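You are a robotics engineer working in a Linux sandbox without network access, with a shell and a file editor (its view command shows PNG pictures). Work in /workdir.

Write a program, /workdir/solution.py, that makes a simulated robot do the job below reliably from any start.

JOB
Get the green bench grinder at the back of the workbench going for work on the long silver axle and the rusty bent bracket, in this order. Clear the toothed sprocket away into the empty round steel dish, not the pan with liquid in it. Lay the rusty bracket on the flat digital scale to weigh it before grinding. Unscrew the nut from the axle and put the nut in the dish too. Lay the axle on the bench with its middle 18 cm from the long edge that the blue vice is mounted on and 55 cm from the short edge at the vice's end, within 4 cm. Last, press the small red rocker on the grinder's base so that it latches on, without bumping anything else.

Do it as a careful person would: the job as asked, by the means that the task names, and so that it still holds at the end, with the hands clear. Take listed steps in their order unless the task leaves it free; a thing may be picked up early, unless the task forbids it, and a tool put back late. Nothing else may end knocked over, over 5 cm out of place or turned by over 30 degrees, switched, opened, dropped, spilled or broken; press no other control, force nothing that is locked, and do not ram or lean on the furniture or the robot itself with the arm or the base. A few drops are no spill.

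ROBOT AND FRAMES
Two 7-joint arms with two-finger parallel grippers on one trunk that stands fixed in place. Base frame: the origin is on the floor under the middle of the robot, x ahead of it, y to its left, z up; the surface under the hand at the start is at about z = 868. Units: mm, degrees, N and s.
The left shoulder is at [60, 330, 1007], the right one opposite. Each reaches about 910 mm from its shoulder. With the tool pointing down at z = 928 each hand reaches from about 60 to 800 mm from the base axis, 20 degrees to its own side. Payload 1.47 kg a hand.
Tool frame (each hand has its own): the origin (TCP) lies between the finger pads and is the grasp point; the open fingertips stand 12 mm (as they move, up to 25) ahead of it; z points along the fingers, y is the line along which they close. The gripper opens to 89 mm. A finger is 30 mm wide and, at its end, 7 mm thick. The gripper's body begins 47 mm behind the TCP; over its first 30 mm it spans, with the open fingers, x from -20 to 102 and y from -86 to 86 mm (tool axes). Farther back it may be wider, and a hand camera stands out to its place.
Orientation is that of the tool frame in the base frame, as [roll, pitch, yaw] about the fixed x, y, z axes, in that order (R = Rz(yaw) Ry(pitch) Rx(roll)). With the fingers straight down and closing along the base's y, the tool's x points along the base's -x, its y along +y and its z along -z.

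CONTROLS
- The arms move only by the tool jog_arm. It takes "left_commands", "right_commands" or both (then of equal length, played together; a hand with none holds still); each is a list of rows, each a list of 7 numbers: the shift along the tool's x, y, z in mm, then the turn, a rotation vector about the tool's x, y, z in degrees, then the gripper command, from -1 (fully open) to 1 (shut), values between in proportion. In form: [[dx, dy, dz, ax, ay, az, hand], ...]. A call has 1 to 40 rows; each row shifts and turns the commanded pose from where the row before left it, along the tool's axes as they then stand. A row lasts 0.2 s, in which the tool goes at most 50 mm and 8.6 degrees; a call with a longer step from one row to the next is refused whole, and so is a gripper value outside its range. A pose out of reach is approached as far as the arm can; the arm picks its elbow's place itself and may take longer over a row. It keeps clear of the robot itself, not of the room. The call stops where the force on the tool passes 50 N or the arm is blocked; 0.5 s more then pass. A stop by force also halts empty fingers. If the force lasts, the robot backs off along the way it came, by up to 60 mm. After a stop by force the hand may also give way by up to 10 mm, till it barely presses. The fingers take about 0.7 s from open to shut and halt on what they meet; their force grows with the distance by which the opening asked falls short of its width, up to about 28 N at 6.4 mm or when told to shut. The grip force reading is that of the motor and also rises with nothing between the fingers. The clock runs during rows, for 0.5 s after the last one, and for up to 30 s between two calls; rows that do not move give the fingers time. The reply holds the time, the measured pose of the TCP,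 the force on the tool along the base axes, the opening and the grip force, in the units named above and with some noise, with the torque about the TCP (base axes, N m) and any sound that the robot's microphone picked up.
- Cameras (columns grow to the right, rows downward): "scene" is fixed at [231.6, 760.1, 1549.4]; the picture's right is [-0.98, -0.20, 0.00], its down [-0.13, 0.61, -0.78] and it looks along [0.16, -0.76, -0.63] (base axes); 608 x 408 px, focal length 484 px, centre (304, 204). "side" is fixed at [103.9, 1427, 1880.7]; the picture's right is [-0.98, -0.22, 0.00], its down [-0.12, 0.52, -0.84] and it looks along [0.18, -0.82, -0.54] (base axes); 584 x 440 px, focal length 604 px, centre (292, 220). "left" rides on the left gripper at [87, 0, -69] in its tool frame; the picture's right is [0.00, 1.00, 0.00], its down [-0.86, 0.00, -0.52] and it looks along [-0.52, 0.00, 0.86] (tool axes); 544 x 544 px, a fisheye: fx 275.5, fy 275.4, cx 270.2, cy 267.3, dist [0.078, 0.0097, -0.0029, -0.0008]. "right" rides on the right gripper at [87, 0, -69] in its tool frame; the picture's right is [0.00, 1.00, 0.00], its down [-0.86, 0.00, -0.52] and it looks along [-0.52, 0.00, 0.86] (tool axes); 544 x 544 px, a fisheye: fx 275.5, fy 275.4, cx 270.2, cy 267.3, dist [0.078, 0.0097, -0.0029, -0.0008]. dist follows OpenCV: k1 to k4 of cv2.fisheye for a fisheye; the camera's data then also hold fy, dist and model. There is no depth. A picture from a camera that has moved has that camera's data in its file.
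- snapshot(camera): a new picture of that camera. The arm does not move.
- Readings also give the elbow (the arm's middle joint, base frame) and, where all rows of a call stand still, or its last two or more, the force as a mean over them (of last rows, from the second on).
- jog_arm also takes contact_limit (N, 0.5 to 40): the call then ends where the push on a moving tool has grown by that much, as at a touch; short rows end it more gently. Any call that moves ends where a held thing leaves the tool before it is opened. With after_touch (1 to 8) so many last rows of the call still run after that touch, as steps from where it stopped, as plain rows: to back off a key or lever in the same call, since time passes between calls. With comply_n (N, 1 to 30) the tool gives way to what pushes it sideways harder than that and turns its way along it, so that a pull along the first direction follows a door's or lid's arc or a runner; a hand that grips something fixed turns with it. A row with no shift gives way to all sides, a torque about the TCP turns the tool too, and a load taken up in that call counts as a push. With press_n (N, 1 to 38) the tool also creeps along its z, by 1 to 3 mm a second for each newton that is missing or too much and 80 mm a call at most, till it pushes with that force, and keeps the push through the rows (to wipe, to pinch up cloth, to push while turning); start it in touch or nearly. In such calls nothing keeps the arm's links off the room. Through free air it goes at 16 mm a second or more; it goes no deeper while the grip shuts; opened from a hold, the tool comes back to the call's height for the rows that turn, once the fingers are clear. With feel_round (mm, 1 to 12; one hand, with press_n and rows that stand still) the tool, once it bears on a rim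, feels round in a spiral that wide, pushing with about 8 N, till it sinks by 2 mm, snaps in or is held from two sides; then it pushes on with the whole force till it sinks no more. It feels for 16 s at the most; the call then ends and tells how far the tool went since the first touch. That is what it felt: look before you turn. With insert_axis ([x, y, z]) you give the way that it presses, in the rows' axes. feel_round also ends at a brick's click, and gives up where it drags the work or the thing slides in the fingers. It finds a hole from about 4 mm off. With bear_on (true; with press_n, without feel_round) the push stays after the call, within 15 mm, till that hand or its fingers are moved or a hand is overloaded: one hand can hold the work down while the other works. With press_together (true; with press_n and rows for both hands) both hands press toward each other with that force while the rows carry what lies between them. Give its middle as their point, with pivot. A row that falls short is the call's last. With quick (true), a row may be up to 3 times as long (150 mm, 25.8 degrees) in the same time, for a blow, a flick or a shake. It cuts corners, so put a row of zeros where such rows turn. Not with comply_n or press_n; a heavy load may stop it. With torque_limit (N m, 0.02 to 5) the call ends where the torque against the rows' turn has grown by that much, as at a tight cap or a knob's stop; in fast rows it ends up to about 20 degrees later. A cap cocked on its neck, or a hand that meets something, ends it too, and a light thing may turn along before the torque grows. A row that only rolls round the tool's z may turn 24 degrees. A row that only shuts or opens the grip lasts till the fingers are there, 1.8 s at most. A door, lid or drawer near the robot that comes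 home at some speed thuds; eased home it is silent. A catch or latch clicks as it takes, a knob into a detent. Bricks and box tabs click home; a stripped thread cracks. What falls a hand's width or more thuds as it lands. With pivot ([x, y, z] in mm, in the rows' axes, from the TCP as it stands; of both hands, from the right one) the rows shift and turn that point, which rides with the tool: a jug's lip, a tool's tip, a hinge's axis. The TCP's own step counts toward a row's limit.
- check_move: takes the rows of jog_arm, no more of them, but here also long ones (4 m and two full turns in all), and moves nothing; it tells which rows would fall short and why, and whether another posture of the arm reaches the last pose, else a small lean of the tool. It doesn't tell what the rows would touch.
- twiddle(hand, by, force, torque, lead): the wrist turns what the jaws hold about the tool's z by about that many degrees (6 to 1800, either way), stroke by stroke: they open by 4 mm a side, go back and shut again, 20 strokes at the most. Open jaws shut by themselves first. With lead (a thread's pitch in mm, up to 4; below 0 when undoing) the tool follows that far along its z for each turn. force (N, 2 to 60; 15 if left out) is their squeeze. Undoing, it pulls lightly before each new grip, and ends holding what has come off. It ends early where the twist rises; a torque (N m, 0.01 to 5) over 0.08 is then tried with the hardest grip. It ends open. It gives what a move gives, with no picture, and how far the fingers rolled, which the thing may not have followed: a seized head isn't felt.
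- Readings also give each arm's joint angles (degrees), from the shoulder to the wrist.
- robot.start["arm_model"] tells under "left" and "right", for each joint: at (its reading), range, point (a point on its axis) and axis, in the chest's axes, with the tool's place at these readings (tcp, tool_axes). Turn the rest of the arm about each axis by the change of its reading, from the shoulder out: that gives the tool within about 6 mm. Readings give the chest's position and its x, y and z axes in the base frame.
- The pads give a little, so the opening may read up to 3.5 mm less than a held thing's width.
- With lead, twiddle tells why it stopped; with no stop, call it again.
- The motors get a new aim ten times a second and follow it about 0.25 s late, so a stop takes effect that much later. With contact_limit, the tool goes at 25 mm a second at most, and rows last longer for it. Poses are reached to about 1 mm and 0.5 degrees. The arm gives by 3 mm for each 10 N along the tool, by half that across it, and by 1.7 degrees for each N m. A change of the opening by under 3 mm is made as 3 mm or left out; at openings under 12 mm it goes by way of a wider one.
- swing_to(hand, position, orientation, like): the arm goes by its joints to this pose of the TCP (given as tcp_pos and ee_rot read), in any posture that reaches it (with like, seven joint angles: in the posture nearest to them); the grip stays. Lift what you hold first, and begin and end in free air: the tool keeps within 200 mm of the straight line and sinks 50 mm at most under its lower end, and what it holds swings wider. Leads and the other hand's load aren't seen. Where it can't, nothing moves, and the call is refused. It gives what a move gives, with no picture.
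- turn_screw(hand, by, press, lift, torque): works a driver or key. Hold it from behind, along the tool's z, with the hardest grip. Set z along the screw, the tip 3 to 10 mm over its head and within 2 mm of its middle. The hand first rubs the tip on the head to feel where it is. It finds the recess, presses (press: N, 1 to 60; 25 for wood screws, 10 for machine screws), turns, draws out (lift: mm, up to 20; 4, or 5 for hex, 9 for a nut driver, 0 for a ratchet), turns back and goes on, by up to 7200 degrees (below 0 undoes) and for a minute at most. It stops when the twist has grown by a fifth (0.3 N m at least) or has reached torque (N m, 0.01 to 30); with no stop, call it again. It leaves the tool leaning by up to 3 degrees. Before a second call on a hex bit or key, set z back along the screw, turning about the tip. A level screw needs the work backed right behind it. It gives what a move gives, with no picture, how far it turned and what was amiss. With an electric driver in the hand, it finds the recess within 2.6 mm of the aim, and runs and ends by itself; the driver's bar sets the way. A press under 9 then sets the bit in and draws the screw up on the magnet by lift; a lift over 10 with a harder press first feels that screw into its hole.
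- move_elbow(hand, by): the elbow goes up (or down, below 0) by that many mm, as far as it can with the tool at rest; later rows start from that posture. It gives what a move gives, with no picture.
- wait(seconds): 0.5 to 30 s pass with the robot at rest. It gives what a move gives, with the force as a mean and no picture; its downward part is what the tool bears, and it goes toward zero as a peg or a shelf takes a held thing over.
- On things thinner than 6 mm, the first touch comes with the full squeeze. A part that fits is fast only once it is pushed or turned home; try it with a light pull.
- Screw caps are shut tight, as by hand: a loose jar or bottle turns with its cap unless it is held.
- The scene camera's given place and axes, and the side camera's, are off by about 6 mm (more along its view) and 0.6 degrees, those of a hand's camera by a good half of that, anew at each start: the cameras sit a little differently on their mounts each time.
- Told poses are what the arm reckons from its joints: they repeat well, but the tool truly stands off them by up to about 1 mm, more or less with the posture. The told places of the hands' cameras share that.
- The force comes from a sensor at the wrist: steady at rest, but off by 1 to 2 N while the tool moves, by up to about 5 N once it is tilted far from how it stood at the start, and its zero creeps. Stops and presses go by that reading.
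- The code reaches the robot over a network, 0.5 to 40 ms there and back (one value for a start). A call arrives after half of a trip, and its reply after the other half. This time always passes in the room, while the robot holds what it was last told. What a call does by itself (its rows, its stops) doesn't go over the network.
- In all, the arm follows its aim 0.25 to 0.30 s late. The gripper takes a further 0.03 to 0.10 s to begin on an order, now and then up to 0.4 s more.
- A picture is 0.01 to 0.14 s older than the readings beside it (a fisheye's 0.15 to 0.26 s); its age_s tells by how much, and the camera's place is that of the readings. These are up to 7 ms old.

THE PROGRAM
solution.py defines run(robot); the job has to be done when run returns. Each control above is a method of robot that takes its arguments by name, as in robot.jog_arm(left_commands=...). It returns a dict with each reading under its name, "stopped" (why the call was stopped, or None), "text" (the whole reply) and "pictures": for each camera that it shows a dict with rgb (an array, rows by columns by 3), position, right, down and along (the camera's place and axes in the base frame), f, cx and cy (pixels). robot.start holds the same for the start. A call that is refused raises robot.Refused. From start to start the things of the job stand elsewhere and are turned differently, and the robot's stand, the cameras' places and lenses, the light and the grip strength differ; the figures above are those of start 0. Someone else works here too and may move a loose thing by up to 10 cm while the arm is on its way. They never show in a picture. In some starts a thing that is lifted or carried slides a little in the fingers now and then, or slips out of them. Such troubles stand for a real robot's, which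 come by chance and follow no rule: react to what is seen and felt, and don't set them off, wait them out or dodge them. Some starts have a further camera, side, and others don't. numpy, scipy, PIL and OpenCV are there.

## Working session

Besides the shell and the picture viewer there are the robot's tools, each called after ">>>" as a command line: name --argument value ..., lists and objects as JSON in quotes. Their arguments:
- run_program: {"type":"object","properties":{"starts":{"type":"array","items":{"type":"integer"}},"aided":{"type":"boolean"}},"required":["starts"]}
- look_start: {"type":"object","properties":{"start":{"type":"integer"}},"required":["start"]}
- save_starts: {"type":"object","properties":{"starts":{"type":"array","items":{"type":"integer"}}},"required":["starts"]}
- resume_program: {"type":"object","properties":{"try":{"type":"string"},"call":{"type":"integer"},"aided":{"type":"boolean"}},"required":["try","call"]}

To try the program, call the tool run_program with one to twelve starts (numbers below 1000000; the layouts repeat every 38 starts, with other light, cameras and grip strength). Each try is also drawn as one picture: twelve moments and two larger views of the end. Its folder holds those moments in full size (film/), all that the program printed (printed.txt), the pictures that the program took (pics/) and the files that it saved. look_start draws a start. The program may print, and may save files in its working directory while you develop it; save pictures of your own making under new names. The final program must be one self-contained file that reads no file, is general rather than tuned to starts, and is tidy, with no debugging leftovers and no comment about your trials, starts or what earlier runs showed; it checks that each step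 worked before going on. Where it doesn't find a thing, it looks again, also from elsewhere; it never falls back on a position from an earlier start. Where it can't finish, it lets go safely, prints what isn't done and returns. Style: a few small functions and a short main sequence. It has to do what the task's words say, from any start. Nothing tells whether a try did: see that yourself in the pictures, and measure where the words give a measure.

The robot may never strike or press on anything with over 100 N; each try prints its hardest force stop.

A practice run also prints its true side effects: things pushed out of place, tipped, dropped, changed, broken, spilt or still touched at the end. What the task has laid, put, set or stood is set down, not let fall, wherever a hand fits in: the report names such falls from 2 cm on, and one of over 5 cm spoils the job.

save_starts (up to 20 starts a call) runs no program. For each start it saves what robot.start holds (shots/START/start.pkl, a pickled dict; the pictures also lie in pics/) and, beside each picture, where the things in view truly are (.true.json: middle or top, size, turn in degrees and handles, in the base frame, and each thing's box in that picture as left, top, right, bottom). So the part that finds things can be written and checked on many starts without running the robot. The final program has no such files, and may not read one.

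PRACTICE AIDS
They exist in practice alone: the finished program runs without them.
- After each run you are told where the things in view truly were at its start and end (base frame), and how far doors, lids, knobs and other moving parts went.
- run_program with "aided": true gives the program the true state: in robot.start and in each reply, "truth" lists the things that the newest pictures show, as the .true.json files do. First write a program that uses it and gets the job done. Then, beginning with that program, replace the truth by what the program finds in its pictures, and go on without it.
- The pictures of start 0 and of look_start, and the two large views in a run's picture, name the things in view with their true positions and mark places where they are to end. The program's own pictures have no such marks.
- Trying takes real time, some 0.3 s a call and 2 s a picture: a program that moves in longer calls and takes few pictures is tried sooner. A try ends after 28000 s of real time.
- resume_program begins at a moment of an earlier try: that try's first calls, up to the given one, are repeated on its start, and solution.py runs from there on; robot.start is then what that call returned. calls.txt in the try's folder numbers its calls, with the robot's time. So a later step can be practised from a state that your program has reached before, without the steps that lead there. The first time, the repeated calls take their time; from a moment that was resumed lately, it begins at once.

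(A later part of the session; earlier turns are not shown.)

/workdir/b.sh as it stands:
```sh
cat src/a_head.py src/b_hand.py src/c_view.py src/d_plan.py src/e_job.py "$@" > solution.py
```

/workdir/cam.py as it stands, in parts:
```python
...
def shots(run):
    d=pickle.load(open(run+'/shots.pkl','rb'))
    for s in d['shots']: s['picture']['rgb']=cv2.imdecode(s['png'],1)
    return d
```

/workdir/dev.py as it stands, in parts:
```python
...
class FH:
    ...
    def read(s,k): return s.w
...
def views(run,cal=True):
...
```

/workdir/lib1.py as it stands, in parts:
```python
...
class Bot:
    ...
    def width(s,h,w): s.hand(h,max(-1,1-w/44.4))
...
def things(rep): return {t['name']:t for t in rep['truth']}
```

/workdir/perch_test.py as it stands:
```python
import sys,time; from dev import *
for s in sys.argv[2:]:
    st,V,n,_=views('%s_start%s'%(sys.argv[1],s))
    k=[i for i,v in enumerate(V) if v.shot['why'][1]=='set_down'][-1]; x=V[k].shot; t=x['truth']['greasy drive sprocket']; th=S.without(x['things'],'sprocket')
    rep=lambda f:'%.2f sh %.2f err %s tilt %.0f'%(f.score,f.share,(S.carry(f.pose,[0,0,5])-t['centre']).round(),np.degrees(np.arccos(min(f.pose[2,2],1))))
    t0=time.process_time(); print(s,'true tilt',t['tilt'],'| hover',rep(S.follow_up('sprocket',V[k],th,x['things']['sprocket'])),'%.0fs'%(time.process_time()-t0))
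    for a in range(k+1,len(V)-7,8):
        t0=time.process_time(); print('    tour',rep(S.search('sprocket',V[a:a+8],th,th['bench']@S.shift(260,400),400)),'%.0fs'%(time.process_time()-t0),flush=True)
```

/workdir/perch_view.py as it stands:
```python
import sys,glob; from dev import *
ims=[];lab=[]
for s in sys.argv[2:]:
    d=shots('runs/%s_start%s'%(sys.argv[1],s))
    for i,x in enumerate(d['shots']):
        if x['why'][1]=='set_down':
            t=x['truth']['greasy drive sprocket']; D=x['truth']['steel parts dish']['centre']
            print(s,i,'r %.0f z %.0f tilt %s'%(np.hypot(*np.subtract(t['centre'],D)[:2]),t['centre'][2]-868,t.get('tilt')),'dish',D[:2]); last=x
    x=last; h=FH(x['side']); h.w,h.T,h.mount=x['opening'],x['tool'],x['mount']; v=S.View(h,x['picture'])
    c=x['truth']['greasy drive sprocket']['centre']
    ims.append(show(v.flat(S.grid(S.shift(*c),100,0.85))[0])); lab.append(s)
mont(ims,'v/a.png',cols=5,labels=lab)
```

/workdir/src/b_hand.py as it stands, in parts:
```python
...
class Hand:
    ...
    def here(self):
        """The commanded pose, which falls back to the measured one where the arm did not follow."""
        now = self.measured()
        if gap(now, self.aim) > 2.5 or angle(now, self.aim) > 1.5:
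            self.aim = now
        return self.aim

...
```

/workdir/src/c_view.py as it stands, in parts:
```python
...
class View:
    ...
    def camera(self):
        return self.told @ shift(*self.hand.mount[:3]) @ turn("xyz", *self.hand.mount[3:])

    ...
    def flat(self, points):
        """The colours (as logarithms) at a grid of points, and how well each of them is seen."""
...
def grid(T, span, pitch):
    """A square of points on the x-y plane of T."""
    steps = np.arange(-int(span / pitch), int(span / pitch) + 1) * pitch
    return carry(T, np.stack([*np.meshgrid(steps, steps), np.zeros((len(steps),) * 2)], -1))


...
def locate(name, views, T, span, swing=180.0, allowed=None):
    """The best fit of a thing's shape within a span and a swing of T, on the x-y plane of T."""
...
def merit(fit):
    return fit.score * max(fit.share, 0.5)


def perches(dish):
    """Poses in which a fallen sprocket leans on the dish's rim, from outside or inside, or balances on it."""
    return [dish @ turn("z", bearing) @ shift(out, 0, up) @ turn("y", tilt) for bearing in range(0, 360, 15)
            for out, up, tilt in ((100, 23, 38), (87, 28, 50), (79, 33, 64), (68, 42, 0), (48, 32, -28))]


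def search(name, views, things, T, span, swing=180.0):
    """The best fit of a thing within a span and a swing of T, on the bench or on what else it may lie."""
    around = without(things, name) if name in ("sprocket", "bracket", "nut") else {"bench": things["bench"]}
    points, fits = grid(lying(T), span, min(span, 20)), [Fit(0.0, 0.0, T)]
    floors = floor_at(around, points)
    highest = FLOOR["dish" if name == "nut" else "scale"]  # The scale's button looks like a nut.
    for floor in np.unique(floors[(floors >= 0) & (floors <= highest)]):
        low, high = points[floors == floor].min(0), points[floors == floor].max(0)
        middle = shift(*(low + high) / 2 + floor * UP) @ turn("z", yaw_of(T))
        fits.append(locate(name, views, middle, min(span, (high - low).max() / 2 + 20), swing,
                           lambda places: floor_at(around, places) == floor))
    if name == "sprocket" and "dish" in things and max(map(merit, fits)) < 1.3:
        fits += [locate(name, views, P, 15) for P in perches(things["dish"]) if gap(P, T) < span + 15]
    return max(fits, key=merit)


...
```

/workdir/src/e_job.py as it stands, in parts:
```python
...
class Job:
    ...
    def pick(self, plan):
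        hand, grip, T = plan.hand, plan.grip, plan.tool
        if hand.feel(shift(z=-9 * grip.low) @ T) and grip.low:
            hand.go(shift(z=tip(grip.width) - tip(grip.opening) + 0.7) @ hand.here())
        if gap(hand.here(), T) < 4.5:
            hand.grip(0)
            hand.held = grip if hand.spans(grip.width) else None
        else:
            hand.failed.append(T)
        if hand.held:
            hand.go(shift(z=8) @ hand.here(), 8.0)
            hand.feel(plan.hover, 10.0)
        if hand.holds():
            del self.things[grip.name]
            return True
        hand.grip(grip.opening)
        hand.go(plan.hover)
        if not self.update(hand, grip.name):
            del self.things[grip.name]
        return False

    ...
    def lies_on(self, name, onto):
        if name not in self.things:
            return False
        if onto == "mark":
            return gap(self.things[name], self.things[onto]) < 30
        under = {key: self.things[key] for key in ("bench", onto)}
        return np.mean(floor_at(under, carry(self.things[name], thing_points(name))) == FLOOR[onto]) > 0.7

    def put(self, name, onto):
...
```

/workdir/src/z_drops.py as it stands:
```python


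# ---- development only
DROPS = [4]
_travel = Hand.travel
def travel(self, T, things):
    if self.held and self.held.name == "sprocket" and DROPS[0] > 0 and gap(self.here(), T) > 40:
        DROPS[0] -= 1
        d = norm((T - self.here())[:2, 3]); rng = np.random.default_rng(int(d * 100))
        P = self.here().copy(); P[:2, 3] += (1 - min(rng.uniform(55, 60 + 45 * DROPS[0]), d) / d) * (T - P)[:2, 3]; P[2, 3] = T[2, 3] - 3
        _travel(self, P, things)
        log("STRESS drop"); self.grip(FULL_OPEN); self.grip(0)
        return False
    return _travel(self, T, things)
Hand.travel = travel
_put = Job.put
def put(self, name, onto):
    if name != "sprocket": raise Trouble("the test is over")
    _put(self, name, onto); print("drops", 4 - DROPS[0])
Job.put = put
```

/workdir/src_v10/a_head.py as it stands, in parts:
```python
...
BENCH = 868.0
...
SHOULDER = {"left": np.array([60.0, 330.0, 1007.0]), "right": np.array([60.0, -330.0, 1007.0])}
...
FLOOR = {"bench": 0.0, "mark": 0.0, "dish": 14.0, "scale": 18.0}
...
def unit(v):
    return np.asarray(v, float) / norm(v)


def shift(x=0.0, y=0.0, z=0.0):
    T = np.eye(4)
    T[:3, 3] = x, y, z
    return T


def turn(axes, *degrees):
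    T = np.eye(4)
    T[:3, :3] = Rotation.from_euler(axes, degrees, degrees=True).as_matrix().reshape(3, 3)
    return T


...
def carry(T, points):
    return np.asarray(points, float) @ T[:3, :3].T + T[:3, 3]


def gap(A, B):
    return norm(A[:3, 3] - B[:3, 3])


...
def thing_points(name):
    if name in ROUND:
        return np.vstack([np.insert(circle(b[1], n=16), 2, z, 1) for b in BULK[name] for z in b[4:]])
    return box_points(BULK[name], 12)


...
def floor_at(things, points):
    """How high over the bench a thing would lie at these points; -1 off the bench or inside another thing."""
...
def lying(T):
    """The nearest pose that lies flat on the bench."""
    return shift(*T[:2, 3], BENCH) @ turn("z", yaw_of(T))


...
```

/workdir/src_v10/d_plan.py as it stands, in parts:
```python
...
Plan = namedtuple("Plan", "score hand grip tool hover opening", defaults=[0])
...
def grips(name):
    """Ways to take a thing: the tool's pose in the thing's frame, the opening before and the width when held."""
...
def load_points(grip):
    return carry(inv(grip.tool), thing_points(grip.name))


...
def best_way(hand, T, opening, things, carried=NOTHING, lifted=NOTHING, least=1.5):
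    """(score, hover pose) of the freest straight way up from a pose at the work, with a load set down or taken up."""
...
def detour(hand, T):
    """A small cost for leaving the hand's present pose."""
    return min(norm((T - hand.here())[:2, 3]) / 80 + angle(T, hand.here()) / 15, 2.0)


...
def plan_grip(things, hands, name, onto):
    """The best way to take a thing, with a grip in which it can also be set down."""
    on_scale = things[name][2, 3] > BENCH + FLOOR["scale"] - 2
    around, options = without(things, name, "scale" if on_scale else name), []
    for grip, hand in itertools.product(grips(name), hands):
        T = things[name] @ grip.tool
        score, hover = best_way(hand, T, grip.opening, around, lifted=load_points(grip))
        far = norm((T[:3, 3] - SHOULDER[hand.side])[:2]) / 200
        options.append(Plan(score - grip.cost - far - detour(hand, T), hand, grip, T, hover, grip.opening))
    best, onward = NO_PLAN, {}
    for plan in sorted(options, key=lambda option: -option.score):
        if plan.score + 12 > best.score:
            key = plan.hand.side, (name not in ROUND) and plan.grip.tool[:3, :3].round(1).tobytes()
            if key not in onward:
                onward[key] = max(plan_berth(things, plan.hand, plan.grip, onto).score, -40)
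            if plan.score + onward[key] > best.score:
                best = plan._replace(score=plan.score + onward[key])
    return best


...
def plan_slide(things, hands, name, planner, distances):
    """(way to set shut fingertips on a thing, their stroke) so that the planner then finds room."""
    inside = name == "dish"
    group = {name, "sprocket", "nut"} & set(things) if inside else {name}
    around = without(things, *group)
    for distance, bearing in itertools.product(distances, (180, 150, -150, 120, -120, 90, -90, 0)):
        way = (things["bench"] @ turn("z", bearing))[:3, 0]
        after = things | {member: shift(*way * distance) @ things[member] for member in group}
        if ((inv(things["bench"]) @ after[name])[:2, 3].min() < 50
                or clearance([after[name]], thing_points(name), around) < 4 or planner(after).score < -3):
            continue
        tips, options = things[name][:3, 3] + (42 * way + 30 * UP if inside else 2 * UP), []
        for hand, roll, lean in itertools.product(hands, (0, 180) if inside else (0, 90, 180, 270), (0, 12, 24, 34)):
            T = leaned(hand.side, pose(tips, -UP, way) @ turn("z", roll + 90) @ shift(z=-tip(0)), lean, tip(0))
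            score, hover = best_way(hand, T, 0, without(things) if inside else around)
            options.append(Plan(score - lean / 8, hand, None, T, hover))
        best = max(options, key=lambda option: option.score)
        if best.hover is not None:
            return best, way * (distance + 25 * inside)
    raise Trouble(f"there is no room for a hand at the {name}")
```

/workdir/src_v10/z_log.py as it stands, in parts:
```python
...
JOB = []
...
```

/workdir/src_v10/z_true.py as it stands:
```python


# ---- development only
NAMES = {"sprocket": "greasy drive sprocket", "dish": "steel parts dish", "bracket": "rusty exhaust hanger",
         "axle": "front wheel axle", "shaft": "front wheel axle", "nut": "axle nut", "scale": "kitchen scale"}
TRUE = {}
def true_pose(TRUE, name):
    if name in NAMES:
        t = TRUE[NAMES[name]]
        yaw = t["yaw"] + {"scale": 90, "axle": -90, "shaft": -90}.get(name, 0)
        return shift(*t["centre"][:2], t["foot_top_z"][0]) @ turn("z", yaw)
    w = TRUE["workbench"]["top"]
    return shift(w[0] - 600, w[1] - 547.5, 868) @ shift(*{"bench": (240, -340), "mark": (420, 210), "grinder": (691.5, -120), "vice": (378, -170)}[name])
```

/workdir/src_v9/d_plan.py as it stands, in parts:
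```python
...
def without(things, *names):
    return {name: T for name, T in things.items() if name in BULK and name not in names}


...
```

View /workdir/v/a.png

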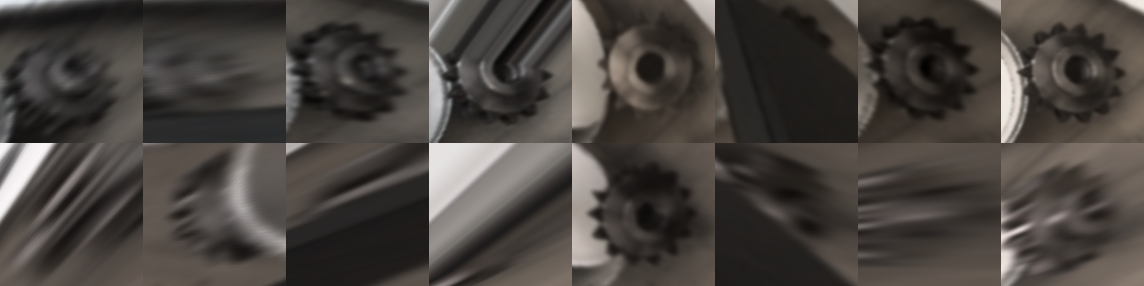

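```bash
cd /workdir && python - <<'EOF'
def sub(p,a,b):
    s=open(p).read(); assert s.count(a)==1,(p,a,s.count(a)); open(p,'w').write(s.replace(a,b))
sub('src/c_view.py','''        fits += [locate(name, views, P, 15) for P in perches(things["dish"]) if gap(P, T) < span + 15]
''','''        fits += [locate(name, [facing(views, P)], P, 15) for P in perches(things["dish"]) if gap(P, T) < span + 15]
''')
sub('src/c_view.py','''def search(name''','''def facing(views, T):
    return max(views, key=lambda view: view.flat(grid(T, 30, 10))[1].sum())


def search(name''')
sub('src/d_plan.py','''    on_scale = things[name][2, 3] > BENCH + FLOOR["scale"] - 2
    around, options = without(things, name, "scale" if on_scale else name), []
    for grip, hand in itertools.product(grips(name), hands):
        T = things[name] @ grip.tool
        score, hover = best_way(hand, T, grip.opening, around, lifted=load_points(grip))
        far = norm((T[:3, 3] - SHOULDER[hand.side])[:2]) / 200
        options.append(Plan(score - grip.cost - far - detour(hand, T), hand, grip, T, hover, grip.opening))
''','''    place, options = things[name], []
    around = without(things, name, "scale" if abs(place[2, 3] - BENCH - FLOOR["scale"]) < 1 else name)
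    for grip, hand in itertools.product(grips(name), hands):
        T = shift(z=place[2, 3] - BENCH) @ lying(place) @ grip.tool
        if abs(T[:3, 1] @ place[:3, 2]) < 0.21:  # A thing that leans is taken across its level width.
            score, hover = best_way(hand, T, grip.opening, around, lifted=carry(inv(T) @ place, thing_points(name)))
            far = norm((T[:3, 3] - SHOULDER[hand.side])[:2]) / 200
            options.append(Plan(score - grip.cost - far - detour(hand, T), hand, grip, T, hover, grip.opening))
''')
sub('src/d_plan.py','''    for distance, bearing in itertools.product(distances, (180, 150, -150, 120, -120, 90, -90, 0)):''',
'''    bearings = (180, 150, -150, 120, -120, 90, -90, 60, -60, 0)
    for margin, distance, bearing in itertools.product((4, -2), distances, bearings):''')
sub('src/d_plan.py','thing_points(name), around) < 4 or','thing_points(name), around) < margin or')
sub('src/e_job.py','''        if gap(hand.here(), T) < 4.5:
            hand.grip(0)''','''        if gap(hand.here(), T) < 4.5 or hand.here()[2, 3] < T[2, 3]:
            hand.grip(0)''')
sub('src/e_job.py','''        if onto == "mark":
            return gap(self.things[name], self.things[onto]) < 30
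        under = {key: self.things[key] for key in ("bench", onto)}
        return np.mean(floor_at(under, carry(self.things[name], thing_points(name))) == FLOOR[onto]) > 0.7
''','''        if onto != "scale":
            return gap(lying(self.things[name]), self.things[onto]) < {"mark": 30, "dish": 57}[onto]
        under = {key: self.things[key] for key in ("bench", onto)}
        return np.mean(floor_at(under, carry(self.things[name], thing_points(name))) == FLOOR[onto]) > 0.7
''')
EOF
sh b.sh src/z_true.py; python perch_test.py 015 4 28 35 36; cat > /tmp/p3.py <<'EOF'
import sys,time; sys.path.insert(0,'/workdir')
from dev import *
for s in (4,28,35,36,33):
    st,V,n,_=views('015_start%s'%s)
    k=[i for i,v in enumerate(V) if v.shot['why'][1]=='set_down'][-1]; x=V[k].shot; th=S.without(x['things'],'sprocket')
    class R: start=shots('runs/015_start%s'%s)['start']
    j=S.Job(R); j.things=dict(x['things'])
    if s!=33: j.things['sprocket']=S.search('sprocket',V[k+1:k+9],th,th['bench']@S.shift(260,400),400).pose
    else: j.things['sprocket']=S.shift(490.9,-49.8,868)@S.turn('z',4.2); j.things['bracket']=S.shift(531.4,7.9,868)@S.turn('z',-35.4)
    p=S.plan_grip(j.things,j.hands,'sprocket','dish'); print(s,p.score,p.hand and (p.hand.side,p.tool[:3,3].round(),p.opening))
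    if p.hand is None:
        t0=time.time(); q,stroke=S.plan_slide(j.things,j.hands,'sprocket',lambda t:S.plan_grip(t,j.hands,'sprocket','dish'),(40,70)); print('  slide',q.score,stroke.round(),time.time()-t0)
    # false alarms: best perch when the sprocket lies elsewhere
    print('   false perch',max(S.merit(S.locate('sprocket',[S.facing(V[:n],P)],P,15)) for P in S.perches(th['dish']) ).round(2))
EOF
python /tmp/p3.py
```

```text
4 true tilt 39 | hover 2.20 sh 1.00 err [ 0. -1.  1.] tilt 38 9s
    tour 1.61 sh 1.00 err [-0. -1.  2.] tilt 38 18s
    tour 1.99 sh 1.00 err [-0.  0.  0.] tilt 38 18s
    tour 1.86 sh 1.00 err [-1. -0.  1.] tilt 38 16s
28 true tilt 0 | hover 2.07 sh 1.00 err [ 0. -1.  0.] tilt 0 10s
    tour 2.35 sh 1.00 err [-0. -1.  0.] tilt 0 17s
    tour 1.87 sh 1.00 err [1. 0. 0.] tilt 0 18s
    tour 2.10 sh 0.85 err [ 1. -0.  0.] tilt 0 17s
35 true tilt 38 | hover 0.91 sh 1.00 err [-17.  73.  -4.] tilt 0 11s
    tour 1.58 sh 1.00 err [-1. -0.  5.] tilt 38 16s
    tour 1.51 sh 1.00 err [1. 2. 6.] tilt 38 16s
    tour 1.46 sh 1.00 err [ 0. -1.  6.] tilt 38 16s
36 true tilt 64 | hover 0.88 sh 1.00 err [ 54.  80. -12.] tilt 0 10s
    tour 0.98 sh 1.00 err [ 1. -0.  3.] tilt 64 17s
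    tour 0.98 sh 1.00 err [ 0. -0.  2.] tilt 64 16s
    tour 1.47 sh 1.00 err [ 1. -0.  2.] tilt 64 16s
4 5.581516828860188 ('right', array([ 450., -137.,  911.]), 88.8)
   false perch 0.52
28 10.847434800924205 ('left', array([543.,  13., 929.]), 88.8)
   false perch 0.87
35 5.869206933638684 ('left', array([514.,  33., 915.]), 88.8)
   false perch 0.44
36 -inf NoneTraceback (most recent call last):
  File "/tmp/p3.py", line 12, in <module>
    t0=time.time(); q,stroke=S.plan_slide(j.things,j.hands,'sprocket',lambda t:S.plan_grip(t,j.hands,'sprocket','dish'),(40,70)); print('  slide',q.score,stroke.round(),time.time()-t0)
                             ~~~~~~~~~~~~^^^^^^^^^^^^^^^^^^^^^^^^^^^^^^^^^^^^^^^^^^^^^^^^^^^^^^^^^^^^^^^^^^^^^^^^^^^^^^^^^^^^^^^
  File "/workdir/solution.py", line 731, in plan_slide
    raise Trouble(f"there is no room for a hand at the {name}")
solution.Trouble: there is no room for a hand at the sprocket
```

```bash
cd /workdir && python - <<'EOF'
def sub(p,a,b):
    s=open(p).read(); assert s.count(a)==1,(p,a,s.count(a)); open(p,'w').write(s.replace(a,b))
sub('src/c_view.py','''    return max(views, key=lambda view: view.flat(grid(T, 30, 10))[1].sum())
''','''    """The view that shows the x-y plane of T best."""
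    return max(views, key=lambda view: view.flat(grid(T, 30, 10))[1].sum() * unit((inv(T) @ view.camera())[:3, 3])[2])
''')
sub('src/d_plan.py','''        T = shift(z=place[2, 3] - BENCH) @ lying(place) @ grip.tool
''','''        T = shift(*12 * place[:2, 2], place[2, 3] - BENCH) @ lying(place) @ grip.tool
''')
EOF
sh b.sh src/z_true.py; python perch_test.py 015 36; python /tmp/p3.py
```

```text
36 true tilt 64 | hover 0.88 sh 1.00 err [ 54.  80. -12.] tilt 0 11s
    tour 1.65 sh 1.00 err [ 0. -0.  1.] tilt 64 19s
    tour 1.45 sh 1.00 err [ 0. -0.  1.] tilt 64 18s
    tour 1.47 sh 1.00 err [ 1. -0.  2.] tilt 64 19s
4 5.574523900599216 ('right', array([ 450., -130.,  911.]), 88.8)
   false perch 0.43
28 10.847434800924205 ('left', array([543.,  13., 929.]), 88.8)
   false perch 0.87
35 11.03529799967426 ('left', array([509.,  38., 915.]), 88.8)
   false perch 0.44
36 8.999066775407307 ('left', array([487.,  83., 921.]), 88.8)
   false perch 0.45
33 -inf None
  slide 8.059653689518285 [-35.  20.   0.] 1.895939826965332
   false perch 0.42
```

```bash
cd /workdir && python - <<'EOF'
s=open('src/z_drops.py').read()
s=s.replace('DROPS = [4]','DROPS = [3]').replace('4 - DROPS','3 - DROPS')
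s=s.replace('''        d = norm((T - self.here())[:2, 3]); rng = np.random.default_rng(int(d * 100))
        P = self.here().copy(); P[:2, 3] += (1 - min(rng.uniform(55, 60 + 45 * DROPS[0]), d) / d) * (T - P)[:2, 3]; P[2, 3] = T[2, 3] - 3
''','''        D = JOB[0].things["dish"]; d = (self.here() - D)[:2, 3]; rng = np.random.default_rng(int(norm(d) * 100))
        P = self.here().copy(); P[:2, 3] = D[:2, 3] + unit(d) * rng.uniform(50 + 7 * DROPS[0], 70 + 8 * DROPS[0]); P[2, 3] = T[2, 3] - 3
''').replace('gap(self.here(), T) > 40','gap(self.here(), T) > 30')
open('src/z_drops.py','w').write(s)
EOF
sh b.sh src/z_log.py src/z_drops.py && python -c "import solution"
```

```text
(no output)
```

>>> run_program --starts '[4,28,33,35,36,34,30]' --aided true

```text
start 4: the program ran to its end; ended at 242 s after 80 calls; force stops 0; side effects: none; picture: runs/016_start4/film.png
truly, at the start (base frame, mm): greasy drive sprocket middle [390.0, 13.0, 873.0], turned -10.0 degrees; steel parts dish middle [462.0, -233.0, 889.0], turned 178.0 degrees; rusty exhaust hanger middle [603.0, -66.0, 885.0], turned 113.0 degrees; kitchen scale pan top [598.0, 170.0, 886.0], turned -90.0 degrees; front wheel axle middle [280.0, 159.0, 878.0], turned 0.0 degrees; workbench top [600.0, 547.0, 868.0], turned -90.0 degrees; bench grinder switch middle [694.0, -120.0, 896.0], turned to -7.0 degrees (shut -7.0, open 7.0); vice jaw middle [250.0, -170.0, 938.0], slid to 0.0 (shut 0.0, open 80.0); kitchen scale tare button middle [494.0, 115.0, 887.0], slid to -0.0 (shut 0.0, open 2.0); axle nut middle [280.0, 67.0, 878.0], turned 0.0 degrees; vice screw bar middle [175.0, -170.0, 914.0], turned to 0.0 degrees (shut 0.0, open 200.0); kitchen scale middle [580.0, 170.0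, 877.0], turned -90.0 degrees
truly, at the end (base frame, mm): greasy drive sprocket middle [464.0, -213.0, 887.0], turned -25.0 degrees; steel parts dish middle [461.0, -234.0, 889.0], turned 176.0 degrees; rusty exhaust hanger middle [603.0, -66.0, 885.0], turned 113.0 degrees; kitchen scale pan top [598.0, 170.0, 886.0], turned -90.0 degrees; front wheel axle middle [280.0, 159.0, 878.0], turned 0.0 degrees; workbench top [600.0, 547.0, 868.0], turned -90.0 degrees; bench grinder switch middle [694.0, -120.0, 896.0], turned to -7.0 degrees (shut -7.0, open 7.0); red sorting tray middle [470.0, -570.0, 978.0], turned -90.0 degrees; yellow sorting tray middle [470.0, -705.0, 978.0], turned -86.0 degrees; vice jaw middle [250.0, -170.0, 938.0], slid to 0.0 (shut 0.0, open 80.0); degreaser spray bottle trigger middle [670.0, -529.0, 1140.0], turned to -0.0 degrees (shut 0.0, open 20.0); vice screw bar middle [175.0, -170.0, 914.0], turned to 0.0 degrees (shut 0.0, open 200.0)
truly, parts that move: bench grinder switch turns from -7 (shut) to 7 (open) degrees: -7 at the start, -7 to -7 on the way, -7 at the end; vice jaw slides from 0 (shut) to 80 (open) mm: 0 at the start, 0 to 0 on the way, 0 at the end; kitchen scale tare button slides from 0 (shut) to 2 (open) mm: -0 at the start, -0 to -0 on the way, -0 at the end; vice screw bar turns from 0 (shut) to 200 (open) degrees: 0 at the start, 0 to 0 on the way, 0 at the end; degreaser spray bottle trigger turns from 0 (shut) to 20 (open) degrees: -0 at the start, -0 to -0 on the way, -0 at the end; bench grinder wheels turns from 0 (shut) to 180 (open) degrees: 0 at the start, 0 to 0 on the way, 0 at the end
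drops 2
Stopped, as the test is over. Not done: lay the bracket on the scale; unscrew the nut; put the nut in the dish; lay the axle in its place; switch the grinder on
real time 446 cpu 110

start 28: the program ran to its end; ended at 253 s after 97 calls; force stops 0; side effects: none; picture: runs/016_start28/film.png
truly, at the start (base frame, mm): greasy drive sprocket middle [534.0, 242.0, 873.0], turned 101.0 degrees; steel parts dish middle [530.0, -50.0, 889.0], turned -90.0 degrees; rusty exhaust hanger middle [712.0, -229.0, 885.0], turned 60.0 degrees; kitchen scale pan top [748.0, 120.0, 886.0], turned -90.0 degrees; front wheel axle middle [430.0, 109.0, 878.0], turned 0.0 degrees; workbench top [750.0, 497.0, 868.0], turned -90.0 degrees; bench grinder switch middle [844.0, -170.0, 896.0], turned to -7.0 degrees (shut -7.0, open 7.0); vice jaw middle [400.0, -220.0, 938.0], slid to 0.0 (shut 0.0, open 80.0); vice screw bar middle [325.0, -220.0, 914.0], turned to 0.0 degrees (shut 0.0, open 200.0); axle nut middle [430.0, 17.0, 878.0], turned 0.0 degrees; kitchen scale tare button middle [644.0, 65.0, 887.0], slid to -0.0 (shut 0.0, open 2.0)
truly, at the end (base frame, mm): greasy drive sprocket middle [543.0, -64.0, 887.0], turned 168.0 degrees; steel parts dish middle [529.0, -53.0, 889.0], turned -92.0 degrees; rusty exhaust hanger middle [712.0, -229.0, 885.0], turned 60.0 degrees; kitchen scale pan top [748.0, 120.0, 886.0], turned -90.0 degrees; front wheel axle middle [430.0, 109.0, 878.0], turned 0.0 degrees; workbench top [750.0, 497.0, 868.0], turned -90.0 degrees; bench grinder switch middle [844.0, -170.0, 896.0], turned to -7.0 degrees (shut -7.0, open 7.0); vice screw bar middle [325.0, -220.0, 914.0], turned to 0.0 degrees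 (shut 0.0, open 200.0); vice jaw middle [400.0, -220.0, 938.0], slid to 0.0 (shut 0.0, open 80.0)
truly, parts that move: bench grinder switch turns from -7 (shut) to 7 (open) degrees: -7 at the start, -7 to -7 on the way, -7 at the end; vice jaw slides from 0 (shut) to 80 (open) mm: 0 at the start, 0 to 0 on the way, 0 at the end; vice screw bar turns from 0 (shut) to 200 (open) degrees: 0 at the start, 0 to 0 on the way, 0 at the end; kitchen scale tare button slides from 0 (shut) to 2 (open) mm: -0 at the start, -0 to -0 on the way, -0 at the end; bench grinder wheels turns from 0 (shut) to 180 (open) degrees: 0 at the start, 0 to 0 on the way, 0 at the end; degreaser spray bottle trigger turns from 0 (shut) to 20 (open) degrees: -0 at the start, -0 to -0 on the way, -0 at the end
drops 3
Stopped, as the test is over. Not done: lay the bracket on the scale; unscrew the nut; put the nut in the dish; lay the axle in its place; switch the grinder on
real time 449 cpu 98

start 33: the program ran to its end; ended at 167 s after 58 calls; force stops 0; side effects: none; picture: runs/016_start33/film.png
truly, at the start (base frame, mm): greasy drive sprocket middle [435.0, 329.0, 873.0], turned 6.0 degrees; steel parts dish middle [526.0, -145.0, 889.0], turned 16.0 degrees; rusty exhaust hanger middle [526.0, 0.0, 885.0], turned -27.0 degrees; kitchen scale pan top [648.0, 220.0, 886.0], turned -90.0 degrees; front wheel axle middle [330.0, 209.0, 878.0], turned 0.0 degrees; workbench top [650.0, 597.0, 868.0], turned -90.0 degrees; bench grinder switch middle [744.0, -70.0, 896.0], turned to -7.0 degrees (shut -7.0, open 7.0); vice jaw middle [300.0, -120.0, 938.0], slid to 0.0 (shut 0.0, open 80.0); vice screw bar middle [225.0, -120.0, 914.0], turned to 0.0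 degrees (shut 0.0, open 200.0); axle nut middle [330.0, 117.0, 878.0], turned 0.0 degrees; kitchen scale tare button middle [544.0, 165.0, 887.0], slid to -0.0 (shut 0.0, open 2.0)
truly, at the end (base frame, mm): greasy drive sprocket middle [525.0, -124.0, 887.0], turned -12.0 degrees; steel parts dish middle [526.0, -146.0, 889.0], turned 16.0 degrees; rusty exhaust hanger middle [527.0, 1.0, 885.0], turned -28.0 degrees; kitchen scale pan top [648.0, 220.0, 886.0], turned -90.0 degrees; front wheel axle middle [330.0, 209.0, 878.0], turned 0.0 degrees; workbench top [650.0, 597.0, 868.0], turned -90.0 degrees; bench grinder switch middle [744.0, -70.0, 896.0], turned to -7.0 degrees (shut -7.0, open 7.0); red sorting tray middle [520.0, -520.0, 978.0], turned -90.0 degrees; yellow sorting tray middle [520.0, -655.0, 978.0], turned -86.0 degrees
truly, parts that move: bench grinder switch turns from -7 (shut) to 7 (open) degrees: -7 at the start, -7 to -7 on the way, -7 at the end; vice jaw slides from 0 (shut) to 80 (open) mm: 0 at the start, 0 to 0 on the way, 0 at the end; vice screw bar turns from 0 (shut) to 200 (open) degrees: 0 at the start, 0 to 0 on the way, 0 at the end; kitchen scale tare button slides from 0 (shut) to 2 (open) mm: -0 at the start, -0 to -0 on the way, -0 at the end; degreaser spray bottle trigger turns from 0 (shut) to 20 (open) degrees: -0 at the start, -0 to -0 on the way, -0 at the end; bench grinder wheels turns from 0 (shut) to 180 (open) degrees: 0 at the start, 0 to 0 on the way, 0 at the end
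drops 2
Stopped, as the test is over. Not done: lay the bracket on the scale; unscrew the nut; put the nut in the dish; lay the axle in its place; switch the grinder on
real time 334 cpu 74

start 35: the program ran to its end; ended at 148 s after 59 calls; force stops 0; side effects: none; picture: runs/016_start35/film.png
truly, at the start (base frame, mm): greasy drive sprocket middle [360.0, 261.0, 873.0], turned 71.0 degrees; steel parts dish middle [577.0, -39.0, 889.0], turned -27.0 degrees; rusty exhaust hanger middle [492.0, -244.0, 885.0], turned 176.0 degrees; kitchen scale pan top [598.0, 170.0, 886.0], turned -90.0 degrees; front wheel axle middle [280.0, 159.0, 878.0], turned 0.0 degrees; workbench top [600.0, 548.0, 868.0], turned -90.0 degrees; bench grinder switch middle [695.0, -120.0, 896.0], turned to -7.0 degrees (shut -7.0, open 7.0); vice jaw middle [250.0, -170.0, 938.0], slid to 0.0 (shut 0.0, open 80.0); axle nut middle [280.0, 67.0, 878.0], turned 0.0 degrees; kitchen scale tare button middle [494.0, 115.0, 887.0], slid to -0.0 (shut 0.0, open 2.0); vice screw bar middle [175.0, -170.0, 914.0], turned to 0.0 degrees (shut 0.0, open 200.0); kitchen scale middle [580.0, 170.0, 877.0], turned -90.0 degrees; bench grinder wheels middle [770.0, -120.0, 993.0], turned to 0.0 degrees (shut 0.0, open 180.0); round engine cover middle [572.0, 414.0, 877.0], turned -70.0 degrees
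truly, at the end (base frame, mm): greasy drive sprocket middle [570.0, -21.0, 887.0], turned 72.0 degrees; steel parts dish middle [580.0, -39.0, 889.0], turned -30.0 degrees; rusty exhaust hanger middle [492.0, -244.0, 885.0], turned 176.0 degrees; kitchen scale pan top [598.0, 170.0, 886.0], turned -90.0 degrees; front wheel axle middle [280.0, 159.0, 878.0], turned 0.0 degrees; workbench top [600.0, 548.0, 868.0], turned -90.0 degrees; bench grinder switch middle [695.0, -120.0, 896.0], turned to -7.0 degrees (shut -7.0, open 7.0); red sorting tray middle [470.0, -570.0, 978.0], turned -90.0 degrees; yellow sorting tray middle [470.0, -705.0, 978.0], turned -86.0 degrees; vice jaw middle [250.0, -170.0, 938.0], slid to 0.0 (shut 0.0, open 80.0); degreaser spray bottle trigger middle [670.0, -529.0, 1140.0], turned to -0.0 degrees (shut 0.0, open 20.0); vice screw bar middle [175.0, -170.0, 914.0], turned to 0.0 degrees (shut 0.0, open 200.0)
truly, parts that move: bench grinder switch turns from -7 (shut) to 7 (open) degrees: -7 at the start, -7 to -7 on the way, -7 at the end; vice jaw slides from 0 (shut) to 80 (open) mm: 0 at the start, 0 to 0 on the way, 0 at the end; kitchen scale tare button slides from 0 (shut) to 2 (open) mm: -0 at the start, -0 to -0 on the way, -0 at the end; vice screw bar turns from 0 (shut) to 200 (open) degrees: 0 at the start, 0 to 0 on the way, 0 at the end; bench grinder wheels turns from 0 (shut) to 180 (open) degrees: 0 at the start, 0 to 0 on the way, 0 at the end; degreaser spray bottle trigger turns from 0 (shut) to 20 (open) degrees: -0 at the start, -0 to -0 on the way, -0 at the end
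drops 2
Stopped, as the test is over. Not done: lay the bracket on the scale; unscrew the nut; put the nut in the dish; lay the axle in its place; switch the grinder on
real time 291 cpu 58

start 36: the program ran to its end; ended at 181 s after 61 calls; force stops 0; side effects: none; picture: runs/016_start36/film.png
truly, at the start (base frame, mm): greasy drive sprocket middle [424.0, 268.0, 873.0], turned 115.0 degrees; steel parts dish middle [550.0, 20.0, 889.0], turned 5.0 degrees; rusty exhaust hanger middle [499.0, -193.0, 885.0], turned -82.0 degrees; kitchen scale pan top [648.0, 220.0, 886.0], turned -90.0 degrees; front wheel axle middle [330.0, 209.0, 878.0], turned 0.0 degrees; workbench top [650.0, 597.0, 868.0], turned -90.0 degrees; bench grinder switch middle [744.0, -70.0, 896.0], turned to -7.0 degrees (shut -7.0, open 7.0); axle nut middle [330.0, 117.0, 878.0], turned 0.0 degrees; vice jaw middle [300.0, -120.0, 938.0], slid to 0.0 (shut 0.0, open 80.0); kitchen scale tare button middle [544.0, 165.0, 887.0], slid to -0.0 (shut 0.0, open 2.0); vice screw bar middle [225.0, -120.0, 914.0], turned to 0.0 degrees (shut 0.0, open 200.0); kitchen scale middle [630.0, 220.0, 877.0], turned -90.0 degrees
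truly, at the end (base frame, mm): greasy drive sprocket middle [544.0, 24.0, 887.0], turned 111.0 degrees; steel parts dish middle [550.0, 18.0, 889.0], turned 4.0 degrees; rusty exhaust hanger middle [499.0, -193.0, 885.0], turned -82.0 degrees; kitchen scale pan top [647.0, 221.0, 886.0], turned -91.0 degrees; front wheel axle middle [330.0, 209.0, 878.0], turned 0.0 degrees; workbench top [650.0, 597.0, 868.0], turned -90.0 degrees; bench grinder switch middle [744.0, -70.0, 896.0], turned to -7.0 degrees (shut -7.0, open 7.0); red sorting tray middle [520.0, -520.0, 978.0], turned -90.0 degrees; yellow sorting tray middle [520.0, -655.0, 978.0], turned -86.0 degrees
truly, parts that move: bench grinder switch turns from -7 (shut) to 7 (open) degrees: -7 at the start, -7 to -7 on the way, -7 at the end; vice jaw slides from 0 (shut) to 80 (open) mm: 0 at the start, 0 to 0 on the way, 0 at the end; kitchen scale tare button slides from 0 (shut) to 2 (open) mm: -0 at the start, -0 to -0 on the way, -0 at the end; vice screw bar turns from 0 (shut) to 200 (open) degrees: 0 at the start, 0 to 0 on the way, 0 at the end; degreaser spray bottle trigger turns from 0 (shut) to 20 (open) degrees: -0 at the start, -0 to -0 on the way, -0 at the end; bench grinder wheels turns from 0 (shut) to 180 (open) degrees: 0 at the start, 0 to 0 on the way, 0 at the end
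drops 2
Stopped, as the test is over. Not done: lay the bracket on the scale; unscrew the nut; put the nut in the dish; lay the axle in its place; switch the grinder on
real time 353 cpu 89

start 34: the program ran to its end; ended at 167 s after 58 calls; force stops 0; side effects: none; picture: runs/016_start34/film.png
truly, at the start (base frame, mm): greasy drive sprocket middle [416.0, 419.0, 873.0], turned -7.0 degrees; steel parts dish middle [556.0, 21.0, 889.0], turned -77.0 degrees; rusty exhaust hanger middle [522.0, -157.0, 885.0], turned 103.0 degrees; kitchen scale pan top [598.0, 220.0, 886.0], turned -90.0 degrees; front wheel axle middle [280.0, 209.0, 878.0], turned 0.0 degrees; workbench top [600.0, 597.0, 868.0], turned -90.0 degrees; bench grinder switch middle [694.0, -70.0, 896.0], turned to -7.0 degrees (shut -7.0, open 7.0); vice jaw middle [250.0, -120.0, 938.0], slid to 0.0 (shut 0.0, open 80.0); vice screw bar middle [175.0, -120.0, 914.0], turned to 0.0 degrees (shut 0.0, open 200.0); axle nut middle [280.0, 117.0, 878.0], turned 0.0 degrees; kitchen scale tare button middle [494.0, 165.0, 887.0], slid to -0.0 (shut 0.0, open 2.0); kitchen scale middle [580.0, 220.0, 877.0], turned -90.0 degrees
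truly, at the end (base frame, mm): greasy drive sprocket middle [553.0, 42.0, 887.0], turned -28.0 degrees; steel parts dish middle [554.0, 19.0, 889.0], turned -80.0 degrees; rusty exhaust hanger middle [522.0, -157.0, 885.0], turned 103.0 degrees; kitchen scale pan top [597.0, 222.0, 886.0], turned -91.0 degrees; front wheel axle middle [280.0, 209.0, 878.0], turned 0.0 degrees; workbench top [600.0, 597.0, 868.0], turned -90.0 degrees; bench grinder switch middle [694.0, -70.0, 896.0], turned to -7.0 degrees (shut -7.0, open 7.0); red sorting tray middle [470.0, -520.0, 978.0], turned -90.0 degrees; yellow sorting tray middle [470.0, -655.0, 978.0], turned -86.0 degrees; green sorting tray middle [470.0, -790.0, 978.0], turned -82.0 degrees; degreaser spray bottle trigger middle [670.0, -479.0, 1140.0], turned to -0.0 degrees (shut 0.0, open 20.0)
truly, parts that move: bench grinder switch turns from -7 (shut) to 7 (open) degrees: -7 at the start, -7 to -7 on the way, -7 at the end; vice jaw slides from 0 (shut) to 80 (open) mm: 0 at the start, 0 to 0 on the way, 0 at the end; vice screw bar turns from 0 (shut) to 200 (open) degrees: 0 at the start, 0 to 0 on the way, 0 at the end; kitchen scale tare button slides from 0 (shut) to 2 (open) mm: -0 at the start, -0 to -0 on the way, -0 at the end; degreaser spray bottle trigger turns from 0 (shut) to 20 (open) degrees: -0 at the start, -0 to -0 on the way, -0 at the end; bench grinder wheels turns from 0 (shut) to 180 (open) degrees: 0 at the start, 0 to 0 on the way, 0 at the end
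drops 2
Stopped, as the test is over. Not done: lay the bracket on the scale; unscrew the nut; put the nut in the dish; lay the axle in its place; switch the grinder on
real time 345 cpu 79

start 30: the program ran to its end; ended at 170 s after 59 calls; force stops 0; side effects: none; picture: runs/016_start30/film.png
truly, at the start (base frame, mm): greasy drive sprocket middle [326.0, 312.0, 873.0], turned -128.0 degrees; steel parts dish middle [509.0, -37.0, 889.0], turned -156.0 degrees; rusty exhaust hanger middle [467.0, -228.0, 885.0], turned -65.0 degrees; kitchen scale pan top [548.0, 170.0, 886.0], turned -90.0 degrees; front wheel axle middle [230.0, 159.0, 878.0], turned 0.0 degrees; workbench top [550.0, 548.0, 868.0], turned -90.0 degrees; bench grinder switch middle [645.0, -120.0, 896.0], turned to -7.0 degrees (shut -7.0, open 7.0); vice jaw middle [200.0, -170.0, 938.0], slid to 0.0 (shut 0.0, open 80.0); kitchen scale tare button middle [444.0, 115.0, 887.0], slid to -0.0 (shut 0.0, open 2.0); axle nut middle [230.0, 67.0, 878.0], turned 0.0 degrees; kitchen scale middle [530.0, 170.0, 877.0], turned -90.0 degrees; vice screw bar middle [125.0, -170.0, 914.0], turned to 0.0 degrees (shut 0.0, open 200.0); bench grinder wheels middle [720.0, -120.0, 993.0], turned to 0.0 degrees (shut 0.0, open 180.0); round engine cover middle [522.0, 414.0, 877.0], turned -70.0 degrees
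truly, at the end (base frame, mm): greasy drive sprocket middle [498.0, -20.0, 887.0], turned -130.0 degrees; steel parts dish middle [509.0, -37.0, 889.0], turned -156.0 degrees; rusty exhaust hanger middle [467.0, -228.0, 885.0], turned -65.0 degrees; kitchen scale pan top [548.0, 170.0, 886.0], turned -90.0 degrees; front wheel axle middle [230.0, 159.0, 878.0], turned 0.0 degrees; workbench top [550.0, 548.0, 868.0], turned -90.0 degrees; bench grinder switch middle [645.0, -120.0, 896.0], turned to -7.0 degrees (shut -7.0, open 7.0); red sorting tray middle [420.0, -570.0, 978.0], turned -90.0 degrees; yellow sorting tray middle [420.0, -705.0, 978.0], turned -86.0 degrees; degreaser spray bottle trigger middle [620.0, -529.0, 1140.0], turned to -0.0 degrees (shut 0.0, open 20.0); degreaser spray bottle middle [620.0, -560.0, 1072.0], turned -90.0 degrees; vice jaw middle [200.0, -170.0, 938.0], slid to 0.0 (shut 0.0, open 80.0); green sorting tray middle [420.0, -840.0, 978.0], turned -82.0 degrees; round engine cover middle [522.0, 414.0, 877.0], turned -70.0 degrees
truly, parts that move: bench grinder switch turns from -7 (shut) to 7 (open) degrees: -7 at the start, -7 to -7 on the way, -7 at the end; vice jaw slides from 0 (shut) to 80 (open) mm: 0 at the start, 0 to 0 on the way, 0 at the end; kitchen scale tare button slides from 0 (shut) to 2 (open) mm: -0 at the start, -0 to -0 on the way, -0 at the end; vice screw bar turns from 0 (shut) to 200 (open) degrees: 0 at the start, 0 to 0 on the way, 0 at the end; bench grinder wheels turns from 0 (shut) to 180 (open) degrees: 0 at the start, 0 to 0 on the way, 0 at the end; degreaser spray bottle trigger turns from 0 (shut) to 20 (open) degrees: -0 at the start, -0 to -0 on the way, -0 at the end
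drops 2
Stopped, as the test is over. Not done: lay the bracket on the scale; unscrew the nut; put the nut in the dish; lay the axle in its place; switch the grinder on
real time 325 cpu 76
```

```bash
cd /workdir && cp -r src src_v11 && python perch_view.py 016 4 28 33 35 36 34 30 | sed 's/ dish.*//' | tr '\n' ';'; echo; grep -c "slide" runs/016_*/log.txt | tr '\n' ' '; grep "feel/lower" runs/016_start28/log.txt | sed 's/E [0-9]* J \[[^]]*\]//; s/; the comm.*//' | cut -c1-130
```

```text
4 9 r 103 z 27 tilt 37;4 14 r 21 z 19 tilt 0;28 9 r 111 z 5 tilt 0;28 11 r 127 z 5 tilt 0;28 13 r 104 z 26 tilt 36;28 16 r 18 z 19 tilt 0;33 9 r 105 z 26 tilt 36;33 11 r 22 z 19 tilt 0;35 9 r 103 z 5 tilt 0;35 11 r 21 z 19 tilt 0;36 9 r 94 z 29 tilt 43;36 12 r 8 z 19 tilt 0;34 9 r 98 z 28 tilt 40;34 11 r 23 z 19 tilt 0;30 9 r 109 z 25 tilt 34;30 11 r 20 z 19 tilt 0;
runs/016_start28/log.txt:0 runs/016_start30/log.txt:0 runs/016_start33/log.txt:0 runs/016_start34/log.txt:0 runs/016_start35/log.txt:0 runs/016_start36/log.txt:0 runs/016_start4/log.txt:12  236.5 l feel/lower/set_down [539.9, -61.6, 922.6] w 74.9 F [-0.4, 0.2, -1.5] 
 238.7 l feel/lower/set_down [540.3, -62.1, 904.8] w 74.3 F [0.2, 0.0, -0.8] 
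 240.3 l feel/lower/set_down [540.6, -62.4, 899.8] w 74.0 F [-0.2, 0.0, 0.8]  stopped in row 6 (left hand): TOUCH
```

```bash
cd /workdir && sed -n '/STRESS drop/,$p' runs/016_start4/log.txt | grep -v "fit \(scale\|axle\|bracket\|dish\)\|look" | sed 's/E [0-9]* J \[[^]]*\]//; s/; the comm.*//' | cut -c1-135 | head -52
```

```text
STRESS drop
 107.7 r grip/travel/travel [436.5, -152.4, 1003.9] w 88.8 F [0.2, 0.4, 0.0] 
 109.1 r grip/travel/travel [436.5, -152.4, 1003.8] w 0.0 F [0.2, 0.4, 0.0] 
 109.9 r grip/holds/hover [436.5, -152.4, 1003.8] w 0.0 F [0.3, 0.3, -0.1] 
 111.3 r grip/set_down/put [436.5, -152.4, 1003.8] w 88.4 F [0.3, 0.4, -0.1] 
   truth: greasy drive sprocket [390.0, 13.0, 873.0] -> [442.0, -132.0, 895.0] 1.0 37 [862.0, 927.0]
     fit sprocket 1.64 sh 1.00 [ 441.5 -134.8  889.4] 99.6
 128.0 r grip/hover/slide [436.5, -152.4, 1003.8] w 0.0 F [0.4, 0.4, 0.1] 
 129.0 r travel/travel/travel [442.0, -134.4, 1022.4] w 0.0 F [0.2, -0.1, 0.5] 
 136.2 r feel/slide/take [440.8, -134.2, 931.4] w 0.0 F [-0.1, 0.2, 0.4]  stopped in row 34 (right hand): TOUCH
 137.2 r slide/take/put [441.1, -135.0, 939.8] w 0.0 F [0.0, 0.2, -0.1] 
 138.6 r slide/take/put [421.5, -100.6, 1020.8] w 0.0 F [0.4, -0.1, 0.2] 
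 139.9 r grip/slide/take [421.8, -100.8, 1021.2] w 88.8 F [0.5, -0.1, 0.2] 
   truth: greasy drive sprocket [442.0, -132.0, 895.0] -> [441.0, -129.0, 894.0] 1.0 36 [860.0, 927.0]
     fit sprocket 1.45 sh 1.00 [ 441.1 -133.2  888. ] 97.7
 154.2 r grip/hover/approach [421.8, -100.8, 1021.2] w 80.8 F [0.5, 0.0, 0.2] 
 157.0 r travel/travel/travel [439.3, -126.1, 1012.0] w 80.8 F [0.1, 0.1, 0.2] 
     fit sprocket 1.07 sh 1.00 [ 440.9 -130.8  886.2] 99.6
 172.2 r grip/hover/slide [439.3, -126.0, 1012.1] w 0.0 F [0.1, 0.2, 0.5] 
 175.0 r travel/travel/travel [441.0, -131.0, 1018.2] w 0.0 F [0.2, -0.1, 0.6] 
 182.0 r feel/slide/take [440.8, -131.0, 929.6] w 0.0 F [-0.2, 0.7, 0.7]  stopped in row 32 (right hand): TOUCH
 183.0 r slide/take/put [441.2, -131.4, 938.0] w 0.0 F [0.3, 0.2, 0.5] 
 184.3 r slide/take/put [420.8, -96.3, 1017.8] w 0.0 F [0.2, 0.1, 0.3] 
 185.7 r grip/slide/take [421.3, -96.3, 1017.8] w 88.8 F [0.3, -0.1, 0.5] 
     fit sprocket 1.44 sh 1.00 [ 441.  -132.5  887.5] 97.7
 199.8 r grip/hover/approach [421.3, -96.3, 1017.8] w 80.8 F [0.1, 0.1, 0.5] 
 202.6 r travel/travel/travel [439.9, -125.5, 1011.1] w 80.8 F [0.2, 0.4, 0.3] 
     fit sprocket 1.12 sh 1.00 [ 441.  -131.1  886.5] 97.7
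 216.6 r travel/travel/travel [439.3, -124.2, 1010.1] w 80.8 F [-0.2, 0.1, 0.1] 
 221.8 r feel/pick/take [439.8, -123.9, 894.8] w 80.8 F [0.0, 0.2, 0.4] 
 223.3 r grip/pick/take [439.4, -124.4, 895.2] w 74.3 F [0.0, 0.1, 0.5] 
 224.2 r pick/take/put [439.2, -124.2, 903.2] w 74.3 F [0.3, 0.4, -1.5] 
 229.2 r feel/pick/take [439.4, -124.0, 1008.8] w 74.3 F [0.2, -0.2, -1.6] 
 230.7 r travel/travel/travel [448.5, -170.4, 1001.6] w 74.3 F [0.3, 0.4, -1.3] 
STRESS drop
 231.7 r grip/travel/travel [448.5, -170.5, 1001.7] w 88.8 F [0.4, 0.0, 0.2] 
 233.3 r grip/travel/travel [448.4, -170.5, 1001.6] w 0.0 F [0.5, 0.0, 0.2] 
 234.0 r grip/holds/hover [448.4, -170.4, 1001.6] w 0.0 F [0.4, 0.1, 0.1] 
 235.4 r grip/set_down/put [448.4, -170.5, 1001.6] w 88.4 F [0.4, 0.0, 0.2] 
   truth: greasy drive sprocket [441.0, -129.0, 894.0] -> [464.0, -213.0, 887.0] -25.0 0 [882.0, 892.0]
     fit sprocket 2.08 sh 1.00 [ 463.4 -214.   882. ] 103.5
 241.9 r travel/travel/park [232.1, -521.1, 1189.2] w 88.4 F [0.5, 0.0, 0.0] 
```

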